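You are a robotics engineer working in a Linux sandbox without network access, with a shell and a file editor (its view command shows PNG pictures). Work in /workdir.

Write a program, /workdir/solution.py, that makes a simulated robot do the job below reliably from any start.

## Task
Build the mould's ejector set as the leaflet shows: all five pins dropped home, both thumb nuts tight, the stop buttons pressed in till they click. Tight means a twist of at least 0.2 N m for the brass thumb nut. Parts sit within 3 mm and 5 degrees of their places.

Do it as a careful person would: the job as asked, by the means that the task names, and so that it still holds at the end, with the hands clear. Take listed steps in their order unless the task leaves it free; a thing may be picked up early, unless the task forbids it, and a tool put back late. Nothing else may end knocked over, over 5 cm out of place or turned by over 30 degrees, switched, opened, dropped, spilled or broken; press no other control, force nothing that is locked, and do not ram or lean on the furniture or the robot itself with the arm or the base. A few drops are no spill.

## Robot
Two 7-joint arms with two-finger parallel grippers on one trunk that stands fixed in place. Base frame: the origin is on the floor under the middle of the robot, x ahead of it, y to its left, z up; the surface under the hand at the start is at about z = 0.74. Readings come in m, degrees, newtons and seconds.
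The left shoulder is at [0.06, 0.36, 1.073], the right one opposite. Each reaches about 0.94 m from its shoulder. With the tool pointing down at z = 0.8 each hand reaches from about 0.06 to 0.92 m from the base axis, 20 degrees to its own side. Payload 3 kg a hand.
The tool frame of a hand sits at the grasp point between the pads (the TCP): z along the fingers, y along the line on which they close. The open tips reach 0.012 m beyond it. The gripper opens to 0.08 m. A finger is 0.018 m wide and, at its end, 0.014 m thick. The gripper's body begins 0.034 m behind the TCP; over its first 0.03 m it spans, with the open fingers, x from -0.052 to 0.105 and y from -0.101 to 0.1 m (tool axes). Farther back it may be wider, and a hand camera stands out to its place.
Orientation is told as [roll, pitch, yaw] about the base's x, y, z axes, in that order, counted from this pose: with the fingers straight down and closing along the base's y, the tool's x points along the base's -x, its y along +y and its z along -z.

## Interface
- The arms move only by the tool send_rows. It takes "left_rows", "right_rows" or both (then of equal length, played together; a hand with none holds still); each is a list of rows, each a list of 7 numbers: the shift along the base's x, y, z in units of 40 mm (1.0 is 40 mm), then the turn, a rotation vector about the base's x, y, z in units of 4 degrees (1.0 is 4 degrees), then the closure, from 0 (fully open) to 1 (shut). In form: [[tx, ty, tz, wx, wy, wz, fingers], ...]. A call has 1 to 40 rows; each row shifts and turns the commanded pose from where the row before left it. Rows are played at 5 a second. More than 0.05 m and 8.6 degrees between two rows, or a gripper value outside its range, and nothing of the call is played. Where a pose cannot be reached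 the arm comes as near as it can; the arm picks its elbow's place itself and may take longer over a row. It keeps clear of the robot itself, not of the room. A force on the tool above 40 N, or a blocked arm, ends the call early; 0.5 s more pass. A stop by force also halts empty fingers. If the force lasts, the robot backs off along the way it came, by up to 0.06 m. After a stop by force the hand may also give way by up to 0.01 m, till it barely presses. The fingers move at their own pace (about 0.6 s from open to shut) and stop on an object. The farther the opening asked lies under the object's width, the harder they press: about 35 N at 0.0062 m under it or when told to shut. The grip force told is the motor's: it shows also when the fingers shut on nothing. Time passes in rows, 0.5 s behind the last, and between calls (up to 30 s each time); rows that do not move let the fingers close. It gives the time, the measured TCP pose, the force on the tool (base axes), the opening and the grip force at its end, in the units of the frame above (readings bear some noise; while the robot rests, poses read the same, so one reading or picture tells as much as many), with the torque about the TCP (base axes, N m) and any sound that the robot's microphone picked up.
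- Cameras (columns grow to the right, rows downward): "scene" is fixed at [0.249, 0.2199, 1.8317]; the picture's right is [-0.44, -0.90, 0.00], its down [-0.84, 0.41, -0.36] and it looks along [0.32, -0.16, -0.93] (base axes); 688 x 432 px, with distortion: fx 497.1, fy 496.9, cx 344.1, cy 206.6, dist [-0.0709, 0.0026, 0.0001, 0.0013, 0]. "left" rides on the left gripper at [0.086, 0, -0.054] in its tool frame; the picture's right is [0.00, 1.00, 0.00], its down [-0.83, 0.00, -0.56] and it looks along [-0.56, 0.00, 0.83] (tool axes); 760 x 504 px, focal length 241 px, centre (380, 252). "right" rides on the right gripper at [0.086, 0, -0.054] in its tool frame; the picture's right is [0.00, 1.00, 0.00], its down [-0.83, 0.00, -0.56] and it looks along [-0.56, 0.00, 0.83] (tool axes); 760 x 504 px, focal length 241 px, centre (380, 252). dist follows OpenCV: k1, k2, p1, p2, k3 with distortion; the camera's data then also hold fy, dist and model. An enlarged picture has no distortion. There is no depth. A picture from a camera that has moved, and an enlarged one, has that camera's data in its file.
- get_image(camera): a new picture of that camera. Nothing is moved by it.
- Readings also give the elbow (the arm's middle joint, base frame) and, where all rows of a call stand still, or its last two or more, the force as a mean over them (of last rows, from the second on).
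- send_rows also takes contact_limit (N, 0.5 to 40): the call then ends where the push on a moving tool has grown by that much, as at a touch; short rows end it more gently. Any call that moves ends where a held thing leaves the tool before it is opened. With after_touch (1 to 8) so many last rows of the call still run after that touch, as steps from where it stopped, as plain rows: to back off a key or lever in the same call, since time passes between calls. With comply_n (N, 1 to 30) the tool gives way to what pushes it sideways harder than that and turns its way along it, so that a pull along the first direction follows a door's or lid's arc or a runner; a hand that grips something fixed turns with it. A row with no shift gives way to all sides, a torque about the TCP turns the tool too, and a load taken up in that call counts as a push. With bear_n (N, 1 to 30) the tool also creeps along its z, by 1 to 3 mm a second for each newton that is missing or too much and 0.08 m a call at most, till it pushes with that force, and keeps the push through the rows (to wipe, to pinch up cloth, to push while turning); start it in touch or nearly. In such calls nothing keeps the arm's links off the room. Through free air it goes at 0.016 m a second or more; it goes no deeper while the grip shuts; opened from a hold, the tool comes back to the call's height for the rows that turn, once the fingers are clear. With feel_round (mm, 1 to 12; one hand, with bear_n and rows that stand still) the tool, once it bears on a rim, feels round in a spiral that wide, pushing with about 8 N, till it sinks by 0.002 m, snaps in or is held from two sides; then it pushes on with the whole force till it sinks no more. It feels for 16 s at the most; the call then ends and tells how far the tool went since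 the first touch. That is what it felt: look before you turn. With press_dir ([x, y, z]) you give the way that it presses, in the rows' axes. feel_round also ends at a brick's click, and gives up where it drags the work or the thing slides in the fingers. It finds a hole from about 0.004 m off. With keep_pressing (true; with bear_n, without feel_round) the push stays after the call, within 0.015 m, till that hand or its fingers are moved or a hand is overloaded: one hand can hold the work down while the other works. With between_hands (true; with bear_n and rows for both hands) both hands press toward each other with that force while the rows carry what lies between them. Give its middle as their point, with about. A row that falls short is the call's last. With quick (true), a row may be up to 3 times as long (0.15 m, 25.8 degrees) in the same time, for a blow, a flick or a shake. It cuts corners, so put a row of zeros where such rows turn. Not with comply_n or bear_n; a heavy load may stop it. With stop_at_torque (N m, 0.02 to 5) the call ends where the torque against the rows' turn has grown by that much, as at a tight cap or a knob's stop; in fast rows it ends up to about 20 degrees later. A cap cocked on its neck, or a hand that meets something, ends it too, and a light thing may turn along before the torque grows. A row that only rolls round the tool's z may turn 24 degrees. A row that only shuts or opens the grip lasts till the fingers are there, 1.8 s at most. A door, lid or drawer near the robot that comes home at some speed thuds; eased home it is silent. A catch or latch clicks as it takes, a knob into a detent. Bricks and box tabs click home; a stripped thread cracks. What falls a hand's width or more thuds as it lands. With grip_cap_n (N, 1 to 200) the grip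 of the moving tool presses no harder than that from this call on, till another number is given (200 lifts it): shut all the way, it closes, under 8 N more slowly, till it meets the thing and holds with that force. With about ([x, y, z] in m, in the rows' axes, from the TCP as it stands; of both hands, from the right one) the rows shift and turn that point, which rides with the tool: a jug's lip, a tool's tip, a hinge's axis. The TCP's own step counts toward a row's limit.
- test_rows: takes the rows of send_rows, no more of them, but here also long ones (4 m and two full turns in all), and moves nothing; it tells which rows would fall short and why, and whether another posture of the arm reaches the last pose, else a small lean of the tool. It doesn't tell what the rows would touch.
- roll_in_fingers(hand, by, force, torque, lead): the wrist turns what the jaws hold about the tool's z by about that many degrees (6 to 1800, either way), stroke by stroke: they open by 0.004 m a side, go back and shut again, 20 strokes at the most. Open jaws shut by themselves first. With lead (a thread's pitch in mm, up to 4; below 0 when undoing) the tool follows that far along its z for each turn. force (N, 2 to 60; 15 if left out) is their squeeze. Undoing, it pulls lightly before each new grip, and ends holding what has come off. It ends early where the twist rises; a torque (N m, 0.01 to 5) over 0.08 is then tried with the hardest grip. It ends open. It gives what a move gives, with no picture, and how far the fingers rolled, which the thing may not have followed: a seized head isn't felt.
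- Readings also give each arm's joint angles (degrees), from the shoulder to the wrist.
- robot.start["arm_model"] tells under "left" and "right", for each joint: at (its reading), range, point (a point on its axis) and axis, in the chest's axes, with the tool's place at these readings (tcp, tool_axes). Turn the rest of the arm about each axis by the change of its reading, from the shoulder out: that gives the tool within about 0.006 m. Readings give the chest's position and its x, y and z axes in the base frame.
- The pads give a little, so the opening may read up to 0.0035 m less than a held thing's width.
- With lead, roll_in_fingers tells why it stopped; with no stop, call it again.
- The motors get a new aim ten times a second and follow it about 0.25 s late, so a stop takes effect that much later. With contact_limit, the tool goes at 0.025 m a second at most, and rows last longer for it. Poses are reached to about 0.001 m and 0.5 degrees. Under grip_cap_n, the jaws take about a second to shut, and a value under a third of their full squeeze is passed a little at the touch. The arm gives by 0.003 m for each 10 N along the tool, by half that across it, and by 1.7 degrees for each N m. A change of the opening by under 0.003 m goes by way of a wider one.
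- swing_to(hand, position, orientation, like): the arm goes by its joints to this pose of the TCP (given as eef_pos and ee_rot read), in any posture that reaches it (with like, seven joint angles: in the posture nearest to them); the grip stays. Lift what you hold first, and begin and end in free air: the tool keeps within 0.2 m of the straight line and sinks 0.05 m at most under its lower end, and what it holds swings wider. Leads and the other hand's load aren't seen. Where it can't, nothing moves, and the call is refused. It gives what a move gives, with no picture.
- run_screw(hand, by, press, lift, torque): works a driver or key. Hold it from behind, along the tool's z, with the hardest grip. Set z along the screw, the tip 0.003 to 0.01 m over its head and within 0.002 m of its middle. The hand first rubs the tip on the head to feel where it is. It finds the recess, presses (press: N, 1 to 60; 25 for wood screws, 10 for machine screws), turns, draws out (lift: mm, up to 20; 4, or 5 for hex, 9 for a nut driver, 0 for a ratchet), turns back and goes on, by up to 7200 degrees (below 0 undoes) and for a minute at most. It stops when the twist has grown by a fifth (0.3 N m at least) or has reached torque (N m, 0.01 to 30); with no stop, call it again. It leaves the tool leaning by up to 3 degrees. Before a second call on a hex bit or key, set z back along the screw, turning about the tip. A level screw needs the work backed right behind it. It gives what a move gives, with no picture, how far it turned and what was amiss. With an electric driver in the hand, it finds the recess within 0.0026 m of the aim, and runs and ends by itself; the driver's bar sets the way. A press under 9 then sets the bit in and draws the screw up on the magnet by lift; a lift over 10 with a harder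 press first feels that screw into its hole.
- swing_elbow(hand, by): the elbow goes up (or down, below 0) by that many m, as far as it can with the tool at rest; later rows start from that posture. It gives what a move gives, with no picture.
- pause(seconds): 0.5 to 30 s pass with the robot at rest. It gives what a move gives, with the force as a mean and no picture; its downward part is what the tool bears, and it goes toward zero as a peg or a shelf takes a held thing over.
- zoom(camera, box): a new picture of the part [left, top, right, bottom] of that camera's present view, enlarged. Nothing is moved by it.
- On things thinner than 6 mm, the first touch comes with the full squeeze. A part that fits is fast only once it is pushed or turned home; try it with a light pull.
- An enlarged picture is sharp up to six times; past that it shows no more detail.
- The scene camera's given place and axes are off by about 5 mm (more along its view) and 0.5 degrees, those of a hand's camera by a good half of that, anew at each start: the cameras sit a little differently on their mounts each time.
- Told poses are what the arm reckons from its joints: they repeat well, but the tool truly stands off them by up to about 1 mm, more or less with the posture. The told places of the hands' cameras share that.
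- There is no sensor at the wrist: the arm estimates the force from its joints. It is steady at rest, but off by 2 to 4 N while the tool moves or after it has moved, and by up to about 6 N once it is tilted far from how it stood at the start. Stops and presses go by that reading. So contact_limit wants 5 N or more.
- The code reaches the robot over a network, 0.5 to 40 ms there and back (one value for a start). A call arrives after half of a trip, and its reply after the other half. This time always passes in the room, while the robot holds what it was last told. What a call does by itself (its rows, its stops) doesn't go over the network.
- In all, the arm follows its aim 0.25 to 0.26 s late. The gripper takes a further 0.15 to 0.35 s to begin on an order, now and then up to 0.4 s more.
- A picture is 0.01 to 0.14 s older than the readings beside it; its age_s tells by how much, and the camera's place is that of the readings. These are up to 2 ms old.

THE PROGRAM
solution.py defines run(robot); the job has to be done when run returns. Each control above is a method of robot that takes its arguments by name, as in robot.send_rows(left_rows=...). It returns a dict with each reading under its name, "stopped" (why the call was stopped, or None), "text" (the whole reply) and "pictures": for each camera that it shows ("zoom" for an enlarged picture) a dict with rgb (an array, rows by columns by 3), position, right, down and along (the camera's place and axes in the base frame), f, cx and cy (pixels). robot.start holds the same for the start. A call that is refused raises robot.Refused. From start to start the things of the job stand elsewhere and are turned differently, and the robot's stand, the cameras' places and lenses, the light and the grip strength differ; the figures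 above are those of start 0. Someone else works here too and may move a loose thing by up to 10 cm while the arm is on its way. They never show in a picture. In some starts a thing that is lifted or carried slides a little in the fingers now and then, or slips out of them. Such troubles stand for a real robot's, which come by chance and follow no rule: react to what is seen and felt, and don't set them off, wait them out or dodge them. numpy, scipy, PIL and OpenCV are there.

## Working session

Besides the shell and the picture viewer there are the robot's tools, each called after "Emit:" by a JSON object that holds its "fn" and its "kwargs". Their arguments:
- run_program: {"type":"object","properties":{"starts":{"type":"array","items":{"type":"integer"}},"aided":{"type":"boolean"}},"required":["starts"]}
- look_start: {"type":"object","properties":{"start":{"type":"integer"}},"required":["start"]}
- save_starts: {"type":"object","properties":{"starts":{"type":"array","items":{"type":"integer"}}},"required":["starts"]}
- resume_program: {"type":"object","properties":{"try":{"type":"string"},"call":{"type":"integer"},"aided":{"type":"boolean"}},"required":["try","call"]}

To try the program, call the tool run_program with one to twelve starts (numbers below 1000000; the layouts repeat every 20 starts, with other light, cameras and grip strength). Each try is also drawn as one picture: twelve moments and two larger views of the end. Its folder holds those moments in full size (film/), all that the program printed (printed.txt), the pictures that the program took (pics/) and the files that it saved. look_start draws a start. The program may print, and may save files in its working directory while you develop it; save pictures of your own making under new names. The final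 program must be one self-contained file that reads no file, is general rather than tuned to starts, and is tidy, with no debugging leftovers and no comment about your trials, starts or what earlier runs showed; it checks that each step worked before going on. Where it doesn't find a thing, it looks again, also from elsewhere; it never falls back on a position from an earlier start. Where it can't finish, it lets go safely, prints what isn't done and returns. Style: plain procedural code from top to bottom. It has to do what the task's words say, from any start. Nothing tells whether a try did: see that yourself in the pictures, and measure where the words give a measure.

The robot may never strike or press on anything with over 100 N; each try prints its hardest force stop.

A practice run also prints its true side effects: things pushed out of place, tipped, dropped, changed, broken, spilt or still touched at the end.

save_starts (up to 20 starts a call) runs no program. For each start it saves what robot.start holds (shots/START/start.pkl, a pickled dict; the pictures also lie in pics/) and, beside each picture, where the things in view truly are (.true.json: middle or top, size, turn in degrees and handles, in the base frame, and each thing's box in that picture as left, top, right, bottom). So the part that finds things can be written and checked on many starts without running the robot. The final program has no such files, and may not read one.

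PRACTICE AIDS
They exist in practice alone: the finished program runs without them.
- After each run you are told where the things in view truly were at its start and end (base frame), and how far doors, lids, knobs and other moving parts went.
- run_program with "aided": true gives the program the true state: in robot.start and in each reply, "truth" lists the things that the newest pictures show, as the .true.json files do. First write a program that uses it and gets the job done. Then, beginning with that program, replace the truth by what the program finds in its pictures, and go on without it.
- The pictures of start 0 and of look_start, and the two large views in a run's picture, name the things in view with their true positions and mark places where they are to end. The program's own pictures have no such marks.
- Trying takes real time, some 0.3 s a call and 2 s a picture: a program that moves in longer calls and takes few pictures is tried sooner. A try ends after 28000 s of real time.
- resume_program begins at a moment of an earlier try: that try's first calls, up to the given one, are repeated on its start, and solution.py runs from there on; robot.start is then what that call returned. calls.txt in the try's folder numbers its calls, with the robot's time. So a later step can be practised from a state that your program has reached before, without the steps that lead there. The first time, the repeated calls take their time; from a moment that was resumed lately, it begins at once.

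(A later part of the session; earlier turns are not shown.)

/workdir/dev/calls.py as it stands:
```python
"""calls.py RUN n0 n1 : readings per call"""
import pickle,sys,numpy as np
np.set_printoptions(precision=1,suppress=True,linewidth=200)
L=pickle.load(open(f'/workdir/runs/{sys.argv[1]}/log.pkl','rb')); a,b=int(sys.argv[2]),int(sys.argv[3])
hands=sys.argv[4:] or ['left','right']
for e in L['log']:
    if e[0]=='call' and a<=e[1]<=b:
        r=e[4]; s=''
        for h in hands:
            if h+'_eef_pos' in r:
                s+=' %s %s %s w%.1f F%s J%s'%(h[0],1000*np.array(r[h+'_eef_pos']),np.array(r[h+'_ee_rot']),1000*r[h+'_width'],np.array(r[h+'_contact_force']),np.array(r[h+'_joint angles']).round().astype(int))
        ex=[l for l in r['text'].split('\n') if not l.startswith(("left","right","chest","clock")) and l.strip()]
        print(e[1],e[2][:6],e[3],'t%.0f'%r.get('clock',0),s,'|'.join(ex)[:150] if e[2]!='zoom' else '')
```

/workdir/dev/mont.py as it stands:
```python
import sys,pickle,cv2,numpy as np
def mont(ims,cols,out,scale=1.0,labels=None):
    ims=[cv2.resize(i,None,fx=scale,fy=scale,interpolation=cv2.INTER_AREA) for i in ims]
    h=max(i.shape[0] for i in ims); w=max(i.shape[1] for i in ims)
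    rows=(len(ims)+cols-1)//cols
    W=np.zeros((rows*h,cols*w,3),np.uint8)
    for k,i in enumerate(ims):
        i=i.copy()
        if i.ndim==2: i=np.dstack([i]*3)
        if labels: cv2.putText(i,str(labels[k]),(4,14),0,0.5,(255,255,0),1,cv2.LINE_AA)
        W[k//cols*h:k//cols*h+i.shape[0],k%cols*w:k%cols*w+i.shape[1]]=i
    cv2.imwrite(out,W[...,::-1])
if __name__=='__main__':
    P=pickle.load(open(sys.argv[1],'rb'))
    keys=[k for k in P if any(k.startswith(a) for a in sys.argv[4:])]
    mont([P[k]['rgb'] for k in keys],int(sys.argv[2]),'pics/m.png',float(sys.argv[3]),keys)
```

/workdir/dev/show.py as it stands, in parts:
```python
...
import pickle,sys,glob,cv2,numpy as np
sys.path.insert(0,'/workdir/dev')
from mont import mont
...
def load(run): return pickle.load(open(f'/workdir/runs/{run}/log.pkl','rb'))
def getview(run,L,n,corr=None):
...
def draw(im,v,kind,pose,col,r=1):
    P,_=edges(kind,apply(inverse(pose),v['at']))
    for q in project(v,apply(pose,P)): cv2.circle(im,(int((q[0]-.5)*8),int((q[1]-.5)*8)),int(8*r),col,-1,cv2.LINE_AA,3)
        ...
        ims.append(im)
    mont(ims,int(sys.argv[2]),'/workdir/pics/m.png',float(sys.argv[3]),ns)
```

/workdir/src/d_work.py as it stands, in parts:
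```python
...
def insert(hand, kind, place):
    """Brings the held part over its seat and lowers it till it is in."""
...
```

Emit:
{"fn": "run_program", "kwargs": {"starts": [4,6,13,16,17,18], "aided": true}}

```text
start 4: the program ran to its end; ended at 304 s after 204 calls; force stops 0; side effects: none; picture: runs/023_start4/film.png
truly, at the start (base frame, m): mould core plate middle [0.507, 0.014, 0.803], turned 98.0 degrees; ejector pin middle [0.616, -0.163, 0.79], turned -87.0 degrees; ejector pin middle [0.618, -0.213, 0.79], turned -87.0 degrees; ejector pin middle [0.621, -0.263, 0.79], turned -87.0 degrees; ejector pin middle [0.624, -0.313, 0.79], turned -87.0 degrees; bronze sprue pin middle [0.567, -0.18, 0.79], turned -87.0 degrees; die spring middle [0.612, 0.003, 0.755], turned 99.0 degrees; spacer rail middle [0.412, 0.485, 0.771], turned -60.0 degrees; die spring middle [0.495, -0.155, 0.755], turned -146.0 degrees; spacer rail middle [0.696, 0.374, 0.771], turned -23.0 degrees; red retainer plate middle [0.354, 0.071, 0.757], turned -111.0 degrees; green back plate middle [0.601, 0.251, 0.746], turned -170.0 degrees; brass thumb nut middle [0.462, -0.216, 0.747], turned -44.0 degrees; black stop button middle [0.57, -0.245, 0.78], turned -87.0 degrees; brass thumb nut middle [0.373, -0.212, 0.747], turned 62.0 degrees; black stop button middle [0.573, -0.3, 0.78], turned -87.0 degrees
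truly, at the end (base frame, m): mould core plate middle [0.507, 0.014, 0.803], turned 98.0 degrees; ejector pin middle [0.567, -0.214, 0.784], turned -39.0 degrees; ejector pin middle [0.62, -0.213, 0.79], turned -88.0 degrees; ejector pin middle [0.715, -0.298, 0.746], turned 119.0 degrees; ejector pin middle [0.624, -0.313, 0.79], turned -87.0 degrees; bronze sprue pin middle [0.566, -0.181, 0.79], turned -82.0 degrees; die spring middle [0.589, 0.009, 0.755], turned 98.0 degrees; spacer rail middle [0.389, 0.489, 0.771], turned -60.0 degrees; die spring middle [0.518, -0.172, 0.755], turned -151.0 degrees; spacer rail middle [0.712, 0.394, 0.771], turned -23.0 degrees; red retainer plate middle [0.354, 0.071, 0.757], turned -111.0 degrees; green back plate middle [0.601, 0.251, 0.746], turned -170.0 degrees; brass thumb nut middle [0.447, -0.196, 0.747], turned -44.0 degrees; black stop button middle [0.57, -0.245, 0.78], turned -87.0 degrees; brass thumb nut middle [0.386, -0.186, 0.747], turned 62.0 degrees; black stop button middle [0.573, -0.3, 0.78], turned -87.0 degrees
#204 calls 204 cpu 18 built 0

start 6: the program ran to its end; ended at 289 s after 194 calls; force stops 0; side effects: none; picture: runs/023_start6/film.png
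truly, at the start (base frame, m): mould core plate middle [0.491, -0.022, 0.803], turned -11.0 degrees; ejector pin middle [0.539, -0.151, 0.79], turned -80.0 degrees; ejector pin middle [0.547, -0.2, 0.79], turned -80.0 degrees; ejector pin middle [0.556, -0.249, 0.79], turned -80.0 degrees; ejector pin middle [0.564, -0.298, 0.79], turned -80.0 degrees; bronze sprue pin middle [0.492, -0.174, 0.79], turned -80.0 degrees; die spring middle [0.394, -0.243, 0.755], turned -140.0 degrees; spacer rail middle [0.46, 0.485, 0.771], turned 174.0 degrees; die spring middle [0.54, 0.099, 0.755], turned -42.0 degrees; spacer rail middle [0.729, 0.43, 0.771], turned 118.0 degrees; red retainer plate middle [0.543, 0.162, 0.757], turned 1.0 degrees; green back plate middle [0.578, 0.378, 0.746], turned 155.0 degrees; brass thumb nut middle [0.632, -0.093, 0.747], turned 79.0 degrees; black stop button middle [0.503, -0.238, 0.78], turned -80.0 degrees; brass thumb nut middle [0.488, -0.37, 0.747], turned -165.0 degrees; black stop button middle [0.512, -0.292, 0.78], turned -80.0 degrees
truly, at the end (base frame, m): mould core plate middle [0.491, -0.022, 0.803], turned -11.0 degrees; ejector pin middle [0.539, -0.151, 0.79], turned -80.0 degrees; ejector pin middle [0.663, -0.198, 0.746], turned -84.0 degrees; ejector pin middle [0.556, -0.249, 0.79], turned -80.0 degrees; ejector pin middle [0.697, -0.266, 0.746], turned -79.0 degrees; bronze sprue pin middle [0.542, -0.129, 0.803], turned -18.0 degrees; die spring middle [0.35, -0.228, 0.755], turned -141.0 degrees; spacer rail middle [0.461, 0.485, 0.771], turned 173.0 degrees; die spring middle [0.54, 0.099, 0.755], turned -42.0 degrees; spacer rail middle [0.729, 0.43, 0.771], turned 117.0 degrees; red retainer plate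 middle [0.543, 0.162, 0.757], turned 1.0 degrees; green back plate middle [0.578, 0.378, 0.746], turned 155.0 degrees; brass thumb nut middle [0.632, -0.093, 0.747], turned 79.0 degrees; black stop button middle [0.503, -0.238, 0.78], turned -80.0 degrees; brass thumb nut middle [0.494, -0.395, 0.747], turned -165.0 degrees; black stop button middle [0.513, -0.292, 0.78], turned -80.0 degrees
#194 calls 194 cpu 17 built 0

start 13: the program ran to its end; ended at 297 s after 203 calls; force stops 0; side effects: none; picture: runs/023_start13/film.png
truly, at the start (base frame, m): mould core plate middle [0.549, -0.022, 0.803], turned -95.0 degrees; ejector pin middle [0.469, -0.19, 0.79], turned -60.0 degrees; ejector pin middle [0.493, -0.234, 0.79], turned -60.0 degrees; ejector pin middle [0.518, -0.277, 0.79], turned -60.0 degrees; ejector pin middle [0.543, -0.321, 0.79], turned -60.0 degrees; bronze sprue pin middle [0.433, -0.228, 0.79], turned -60.0 degrees; die spring middle [0.426, 0.015, 0.755], turned 129.0 degrees; spacer rail middle [0.326, 0.35, 0.771], turned -42.0 degrees; die spring middle [0.286, -0.229, 0.755], turned 101.0 degrees; spacer rail middle [0.631, 0.313, 0.771], turned 125.0 degrees; red retainer plate middle [0.464, 0.134, 0.757], turned 0.0 degrees; green back plate middle [0.378, 0.229, 0.746], turned -7.0 degrees; brass thumb nut middle [0.626, -0.317, 0.747], turned -51.0 degrees; black stop button middle [0.465, -0.285, 0.78], turned -60.0 degrees; brass thumb nut middle [0.286, -0.037, 0.747], turned 108.0 degrees; black stop button middle [0.492, -0.332, 0.78], turned -60.0 degrees
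truly, at the end (base frame, m): mould core plate middle [0.549, -0.022, 0.803], turned -95.0 degrees; ejector pin middle [0.469, -0.19, 0.79], turned -60.0 degrees; ejector pin middle [0.493, -0.234, 0.79], turned -60.0 degrees; ejector pin middle [0.516, -0.188, 0.745], turned 17.0 degrees; ejector pin middle [0.522, -0.442, 0.746], turned -59.0 degrees; bronze sprue pin middle [0.383, -0.278, 0.747], turned 79.0 degrees; die spring middle [0.412, 0.028, 0.755], turned 129.0 degrees; spacer rail middle [0.309, 0.365, 0.771], turned -42.0 degrees; die spring middle [0.286, -0.229, 0.755], turned 101.0 degrees; spacer rail middle [0.631, 0.314, 0.771], turned 125.0 degrees; red retainer plate middle [0.464, 0.134, 0.757], turned 0.0 degrees; green back plate middle [0.378, 0.229, 0.746], turned -7.0 degrees; brass thumb nut middle [0.626, -0.317, 0.747], turned -51.0 degrees; black stop button middle [0.472, -0.308, 0.789], turned -61.0 degrees; brass thumb nut middle [0.269, -0.084, 0.747], turned 108.0 degrees; black stop button middle [0.492, -0.332, 0.78], turned -62.0 degrees
#202 no look the right hand did not get to its place
#203 calls 203 cpu 17 built 0

start 16: the program ran to its end; ended at 285 s after 185 calls; force stops 0; side effects: none; picture: runs/023_start16/film.png
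truly, at the start (base frame, m): mould core plate middle [0.527, 0.086, 0.803], turned -98.0 degrees; ejector pin middle [0.654, -0.084, 0.79], turned -87.0 degrees; ejector pin middle [0.657, -0.134, 0.79], turned -87.0 degrees; ejector pin middle [0.659, -0.184, 0.79], turned -87.0 degrees; ejector pin middle [0.662, -0.234, 0.79], turned -87.0 degrees; bronze sprue pin middle [0.605, -0.101, 0.79], turned -87.0 degrees; die spring middle [0.495, -0.078, 0.755], turned 112.0 degrees; spacer rail middle [0.45, 0.552, 0.771], turned 118.0 degrees; die spring middle [0.62, -0.342, 0.755], turned -50.0 degrees; spacer rail middle [0.848, 0.366, 0.771], turned -7.0 degrees; red retainer plate middle [0.509, 0.265, 0.757], turned 4.0 degrees; green back plate middle [0.593, 0.386, 0.746], turned -13.0 degrees; brass thumb nut middle [0.763, -0.01, 0.747], turned -46.0 degrees; black stop button middle [0.608, -0.166, 0.78], turned -87.0 degrees; brass thumb nut middle [0.458, -0.164, 0.747], turned 38.0 degrees; black stop button middle [0.611, -0.221, 0.78], turned -87.0 degrees
truly, at the end (base frame, m): mould core plate middle [0.527, 0.086, 0.803], turned -98.0 degrees; ejector pin middle [0.655, -0.083, 0.79], turned -87.0 degrees; ejector pin middle [0.657, -0.135, 0.79], turned -87.0 degrees; ejector pin middle [0.659, -0.184, 0.79], turned -87.0 degrees; ejector pin middle [0.662, -0.234, 0.79], turned -87.0 degrees; bronze sprue pin middle [0.485, -0.119, 0.747], turned -87.0 degrees; die spring middle [0.495, -0.078, 0.755], turned 112.0 degrees; spacer rail middle [0.451, 0.568, 0.771], turned 119.0 degrees; die spring middle [0.599, -0.348, 0.755], turned -50.0 degrees; spacer rail middle [0.823, 0.356, 0.771], turned -7.0 degrees; red retainer plate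 middle [0.509, 0.265, 0.757], turned 4.0 degrees; green back plate middle [0.593, 0.386, 0.746], turned -13.0 degrees; brass thumb nut middle [0.763, -0.01, 0.747], turned -46.0 degrees; black stop button middle [0.608, -0.166, 0.78], turned -87.0 degrees; brass thumb nut middle [0.458, -0.163, 0.747], turned 38.0 degrees; black stop button middle [0.61, -0.221, 0.78], turned -76.0 degrees
#111 no button the fingers met something on the way down to the button
#185 calls 185 cpu 16 built 0

start 17: the program ran to its end; ended at 275 s after 177 calls; force stops 0; side effects: none; picture: runs/023_start17/film.png
truly, at the start (base frame, m): mould core plate middle [0.532, -0.053, 0.803], turned 180.0 degrees; ejector pin middle [0.619, -0.232, 0.79], turned -104.0 degrees; ejector pin middle [0.607, -0.28, 0.79], turned -104.0 degrees; ejector pin middle [0.595, -0.329, 0.79], turned -104.0 degrees; ejector pin middle [0.583, -0.377, 0.79], turned -104.0 degrees; bronze sprue pin middle [0.567, -0.234, 0.79], turned -104.0 degrees; die spring middle [0.577, -0.527, 0.755], turned 28.0 degrees; spacer rail middle [0.44, 0.362, 0.771], turned -113.0 degrees; die spring middle [0.779, -0.41, 0.755], turned 65.0 degrees; spacer rail middle [0.609, 0.163, 0.771], turned -170.0 degrees; red retainer plate middle [0.392, 0.19, 0.757], turned -52.0 degrees; green back plate middle [0.327, -0.015, 0.746], turned -93.0 degrees; brass thumb nut middle [0.469, -0.47, 0.747], turned -31.0 degrees; black stop button middle [0.551, -0.297, 0.78], turned -104.0 degrees; brass thumb nut middle [0.526, -0.51, 0.747], turned 66.0 degrees; black stop button middle [0.538, -0.351, 0.78], turned -104.0 degrees
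truly, at the end (base frame, m): mould core plate middle [0.532, -0.053, 0.803], turned 180.0 degrees; ejector pin middle [0.517, -0.093, 0.746], turned -34.0 degrees; ejector pin middle [0.608, -0.279, 0.79], turned -89.0 degrees; ejector pin middle [0.595, -0.329, 0.79], turned -104.0 degrees; ejector pin middle [0.583, -0.377, 0.79], turned -104.0 degrees; bronze sprue pin middle [0.487, -0.277, 0.747], turned 36.0 degrees; die spring middle [0.553, -0.534, 0.749], turned 115.0 degrees; spacer rail middle [0.44, 0.362, 0.771], turned -113.0 degrees; die spring middle [0.779, -0.41, 0.755], turned 65.0 degrees; spacer rail middle [0.624, 0.159, 0.771], turned -170.0 degrees; red retainer plate middle [0.392, 0.19, 0.757], turned -52.0 degrees; green back plate middle [0.327, -0.015, 0.746], turned -93.0 degrees; brass thumb nut middle [0.469, -0.47, 0.747], turned -31.0 degrees; black stop button middle [0.551, -0.297, 0.78], turned -104.0 degrees; brass thumb nut middle [0.534, -0.47, 0.747], turned 67.0 degrees; black stop button middle [0.538, -0.351, 0.78], turned -104.0 degrees
#112 no button the fingers met something on the way down to the button
#146 no spring the spring has moved
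#177 calls 177 cpu 15 built 0

start 18: the program ran to its end; ended at 293 s after 201 calls; force stops 0; side effects: none; picture: runs/023_start18/film.png
truly, at the start (base frame, m): mould core plate middle [0.439, -0.081, 0.803], turned -10.0 degrees; ejector pin middle [0.514, -0.214, 0.79], turned -93.0 degrees; ejector pin middle [0.511, -0.264, 0.79], turned -93.0 degrees; ejector pin middle [0.509, -0.314, 0.79], turned -93.0 degrees; ejector pin middle [0.506, -0.364, 0.79], turned -93.0 degrees; bronze sprue pin middle [0.463, -0.227, 0.79], turned -93.0 degrees; die spring middle [0.65, -0.112, 0.755], turned -29.0 degrees; spacer rail middle [0.411, 0.05, 0.771], turned -1.0 degrees; die spring middle [0.353, -0.205, 0.755], turned 109.0 degrees; spacer rail middle [0.598, 0.068, 0.771], turned 159.0 degrees; red retainer plate middle [0.519, 0.199, 0.757], turned -5.0 degrees; green back plate middle [0.502, 0.399, 0.746], turned 33.0 degrees; brass thumb nut middle [0.744, -0.343, 0.747], turned -49.0 degrees; black stop button middle [0.46, -0.291, 0.78], turned -93.0 degrees; brass thumb nut middle [0.345, -0.3, 0.747], turned -22.0 degrees; black stop button middle [0.457, -0.346, 0.78], turned -93.0 degrees
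truly, at the end (base frame, m): mould core plate middle [0.439, -0.081, 0.803], turned -10.0 degrees; ejector pin middle [0.485, -0.216, 0.824], turned -94.0 degrees; ejector pin middle [0.486, -0.333, 0.786], turned -24.0 degrees; ejector pin middle [0.509, -0.314, 0.79], turned -93.0 degrees; ejector pin middle [0.506, -0.364, 0.79], turned -93.0 degrees; bronze sprue pin middle [0.463, -0.228, 0.79], turned -101.0 degrees; die spring middle [0.625, -0.116, 0.755], turned -30.0 degrees; spacer rail middle [0.41, 0.05, 0.771], turned -1.0 degrees; die spring middle [0.377, -0.211, 0.755], turned 109.0 degrees; spacer rail middle [0.591, 0.019, 0.749], turned 168.0 degrees; red retainer plate middle [0.519, 0.199, 0.757], turned -5.0 degrees; green back plate middle [0.502, 0.399, 0.746], turned 33.0 degrees; brass thumb nut middle [0.728, -0.353, 0.747], turned -49.0 degrees; black stop button middle [0.451, -0.277, 0.789], turned -94.0 degrees; brass thumb nut middle [0.345, -0.3, 0.747], turned -23.0 degrees; black stop button middle [0.457, -0.346, 0.78], turned -93.0 degrees
#201 calls 201 cpu 16 built 0
```

```bash
cd /workdir; for s in 4 6 13 16 17 18; do echo "== $s"; grep -E "twist" runs/023_start$s/detail.txt | sed 's/   twist drop //' | cut -c1-170; done
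```

```text
== 4
rail up 80 side moved 25 [0.712, 0.394, 0.771] -23.0 0 [0.74, 0.802] pics 46 48
spring up 50 side moved 24 [0.589, 0.009, 0.755] 98.0 0 [0.74, 0.77] pics 61 63
nut up 72 side moved 27 [0.447, -0.196, 0.747] -44.0 0 [0.74, 0.755] pics 77 79
button up 53  moved 1 [0.573, -0.3, 0.78] -87.0 0 [0.771, 0.789] pics 91 93
pin up 102 side moved 100 [0.715, -0.298, 0.746] 119.0 88 [0.735, 0.757] pics 106 108
button up 55  moved 1 [0.57, -0.245, 0.78] -87.0 0 [0.771, 0.789] pics 125 127
sprue up 73  moved 1 [0.566, -0.181, 0.79] -82.0 0 [0.746, 0.834] pics 139 141
pin up 52 side moved 70 [0.567, -0.214, 0.784] -39.0 90 [0.774, 0.794] pics 154 156
spring up 60 side moved 28 [0.518, -0.172, 0.755] -151.0 0 [0.74, 0.77] pics 169 171
nut up 91 side moved 28 [0.386, -0.186, 0.747] 62.0 0 [0.74, 0.755] pics 184 186
rail up 49 side moved 23 [0.389, 0.489, 0.771] -60.0 0 [0.74, 0.802] pics 201 203
== 6
rail up 41  moved 1 [0.461, 0.485, 0.771] 173.0 0 [0.74, 0.802] pics 41 43
spring up 59 side moved 25 [0.373, -0.23, 0.755] -140.0 0 [0.74, 0.77] pics 57 59
nut up 95  moved 1 [0.488, -0.37, 0.747] -165.0 0 [0.74, 0.755] pics 72 74
button up 86  moved 1 [0.513, -0.292, 0.78] -80.0 0 [0.771, 0.789] pics 86 88
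pin up 31 side moved 116 [0.663, -0.198, 0.746] -84.0 88 [0.737, 0.755] pics 101 103
button up 49  moved 0 [0.503, -0.238, 0.78] -80.0 0 [0.771, 0.789] pics 115 117
sprue up 60 side moved 68 [0.542, -0.129, 0.803] -18.0 64 [0.774, 0.832] pics 130 132
pin up 70 side moved 136 [0.697, -0.266, 0.746] -79.0 88 [0.734, 0.757] pics 145 147
spring up 87 side moved 24 [0.35, -0.228, 0.755] -141.0 0 [0.74, 0.77] pics 160 162
nut up 53 side moved 27 [0.494, -0.395, 0.747] -165.0 0 [0.74, 0.755] pics 176 178
rail up 56  moved 0 [0.729, 0.43, 0.771] 117.0 0 [0.74, 0.802] pics 191 193
== 13
rail up 56  moved 0 [0.631, 0.314, 0.771] 125.0 0 [0.74, 0.802] pics 44 46
spring up 68  moved 0 [0.426, 0.015, 0.755] 129.0 0 [0.74, 0.77] pics 58 60
nut up 106 side moved 22 [0.281, -0.058, 0.747] 108.0 0 [0.74, 0.755] pics 73 75
button up 61  moved 0 [0.492, -0.333, 0.78] -62.0 2 [0.771, 0.79] pics 91 93
pin up 107 side moved 89 [0.516, -0.188, 0.745] 17.0 88 [0.735, 0.755] pics 106 108
button up 48 side moved 25 [0.472, -0.308, 0.789] -61.0 0 [0.78, 0.798] pics 122 124
sprue up 21 side moved 70 [0.383, -0.278, 0.747] 79.0 88 [0.735, 0.758] pics 137 139
pin up 91 side moved 121 [0.522, -0.442, 0.746] -59.0 88 [0.736, 0.756] pics 153 155
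spring up 41 side moved 20 [0.412, 0.028, 0.755] 129.0 0 [0.74, 0.77] pics 168 170
nut up 107 side moved 29 [0.269, -0.084, 0.747] 108.0 0 [0.74, 0.755] pics 183 185
== 16
rail up 67 side moved 17 [0.451, 0.568, 0.771] 119.0 0 [0.74, 0.802] pics 43 45
spring up 28 side moved 21 [0.599, -0.348, 0.755] -56.0 0 [0.74, 0.77] pics 59 61
nut up 51  moved 1 [0.458, -0.164, 0.747] 38.0 0 [0.74, 0.755] pics 74 76
button up 109  moved 1 [0.61, -0.221, 0.78] -76.0 0 [0.771, 0.789] pics 88 90
pin up 52  moved 1 [0.657, -0.135, 0.79] -87.0 0 [0.746, 0.834] pics 102 104
sprue up 18 side moved 122 [0.485, -0.122, 0.747] -87.0 88 [0.737, 0.756] pics 124 126
pin up 45  moved 1 [0.655, -0.083, 0.79] -87.0 0 [0.746, 0.834] pics 138 140
spring up 101  moved 288 [0.495, -0.078, 0.755] 112.0 0 [0.74, 0.77] pics 152 154
nut up 53  moved 341 [0.763, -0.01, 0.747] -46.0 0 [0.74, 0.755] pics 166 168
rail up 63 side moved 18 [0.823, 0.356, 0.771] -7.0 0 [0.74, 0.802] pics 182 184
== 17
rail up 41 side moved 16 [0.624, 0.159, 0.771] -170.0 0 [0.74, 0.802] pics 43 45
spring up 67  moved 26 [0.553, -0.534, 0.749] 115.0 90 [0.736, 0.763] pics 59 61
nut up 59 side moved 25 [0.525, -0.486, 0.747] 66.0 0 [0.74, 0.755] pics 74 76
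button up 50  moved 1 [0.538, -0.351, 0.78] -104.0 0 [0.771, 0.789] pics 89 91
pin up 101  moved 1 [0.608, -0.279, 0.79] -89.0 0 [0.746, 0.834] pics 103 105
sprue up 77 side moved 90 [0.487, -0.277, 0.747] 36.0 88 [0.735, 0.759] pics 125 127
pin up 40 side moved 172 [0.517, -0.093, 0.746] -34.0 88 [0.734, 0.757] pics 140 142
nut up 85 side moved 19 [0.534, -0.47, 0.747] 67.0 0 [0.74, 0.755] pics 159 161
rail up 39  moved 1 [0.44, 0.362, 0.771] -113.0 0 [0.74, 0.802] pics 174 176
== 18
rail up 49  moved 48 [0.591, 0.019, 0.749] 168.0 90 [0.74, 0.758] pics 40 42
spring up 82 side moved 26 [0.625, -0.116, 0.755] -30.0 0 [0.74, 0.77] pics 55 57
nut up 74 side moved 19 [0.728, -0.353, 0.747] -49.0 0 [0.74, 0.755] pics 70 72
button up 91  moved 2 [0.457, -0.346, 0.78] -93.0 0 [0.771, 0.789] pics 85 87
pin up 76 side moved 73 [0.486, -0.333, 0.786] -24.0 88 [0.775, 0.796] pics 100 102
button up 45 side moved 18 [0.451, -0.277, 0.789] -94.0 0 [0.78, 0.798] pics 117 119
sprue up 101  moved 1 [0.463, -0.228, 0.79] -101.0 0 [0.746, 0.834] pics 136 138
pin up 38 side moved 29 [0.485, -0.216, 0.824] -94.0 0 [0.78, 0.868] pics 151 153
spring up 35 side moved 24 [0.377, -0.211, 0.755] 109.0 0 [0.74, 0.77] pics 169 171
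nut up 94  moved 0 [0.345, -0.3, 0.747] -23.0 0 [0.74, 0.755] pics 184 186
rail up 102  moved 1 [0.41, 0.05, 0.771] -1.0 0 [0.74, 0.802] pics 198 200
```

```bash
cd /workdir; cat > dev/multi.py <<'EOF'
"""multi.py cols scale RUN:n ... : pictures of several runs"""
import sys; sys.path.insert(0,'/workdir/dev')
from show import *
ims=[];names=[];Ls={}
for a in sys.argv[3:]:
    run,n=a.split(':'); n=int(n); run=run if '_' in run else run.replace('s','_start')
    if run not in Ls: Ls[run]=load(run)
    L=Ls[run]; v=getview(run,L,n); im=v['raw']['rgb'].copy()
    for e in L['log']:
        if e[0]=='fit' and e[1]==n: draw(im,v,e[2],e[3],(255,255,0)); draw(im,v,e[2],e[7],(0,255,255),1.5)
    ims.append(im); names.append(a)
mont(ims,int(sys.argv[1]),'/workdir/pics/m.png',float(sys.argv[2]),names)
EOF
python3 dev/multi.py 3 0.62 023s4:106 023s4:154 023s6:101 023s6:130 023s13:106 023s13:122 023s13:137 023s17:59 023s18:40 023s18:100 023s18:151 023s16:124; python3 dev/calls.py 023_start16 107 111 right | cut -c1-250;  python3 dev/calls.py 023_start17 108 112 right | cut -c1-250
```

```text
107 send_r {} t176  r [ 608.5 -166.6  819.2] [  0.2   0.3 -57.4] w32.0 F[-0.4  0.9 -1. ] J[ 63  39 -44 118  43  40  48] 
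108 zoom {'camera': 'right', 'box': [300, 232, 457, 336]} t0  
109 send_r {} t176  r [ 609.1 -167.3  806.4] [ -0.1  -0.3 -57.4] w32.0 F[0.2 0.9 0.9] J[ 62  41 -43 117  44  39  48] 
110 send_r {'contact_limit': 8} t178  r [ 609.6 -166.5  798.9] [  0.3   0.2 -57.3] w32.0 F[-0.1  1.6  2.3] J[ 61  42 -41 117  45  38  47] stopped in row 4 (right hand): the force on the tool changed by as much as was asked; the commanded pose now lie
111 send_r {} t179  r [ 609.7 -166.4  828.7] [  0.2   0.1 -57.3] w32.0 F[0.1 1.3 0.5] J[ 63  38 -44 118  42  41  50] 
108 send_r {} t178  r [ 551.9 -298.1  818.5] [  0.1   0.2 -73.9] w32.3 F[-0.1  0.  -0.5] J[ 49  25 -38 136  34  28  57] 
109 zoom {'camera': 'right', 'box': [300, 226, 466, 336]} t0  
110 send_r {} t179  r [ 550.9 -297.4  807.4] [  0.2  -0.3 -73.9] w32.3 F[-1.5  0.1 -1. ] J[ 48  26 -36 136  35  26  56] 
111 send_r {'contact_limit': 8} t181  r [ 552.8 -297.9  798.4] [  1.1   0.1 -73.8] w32.3 F[ 0.   0.8 -0.6] J[ 45  27 -33 136  38  25  54] stopped in row 4 (right hand): the force on the tool changed by as much as was asked; the commanded pose now lie
112 send_r {} t182  r [ 553.  -298.2  828.4] [  1.    0.1 -73.8] w32.3 F[-0.8  0.8 -1.6] J[ 49  23 -38 137  32  28  58] 
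```

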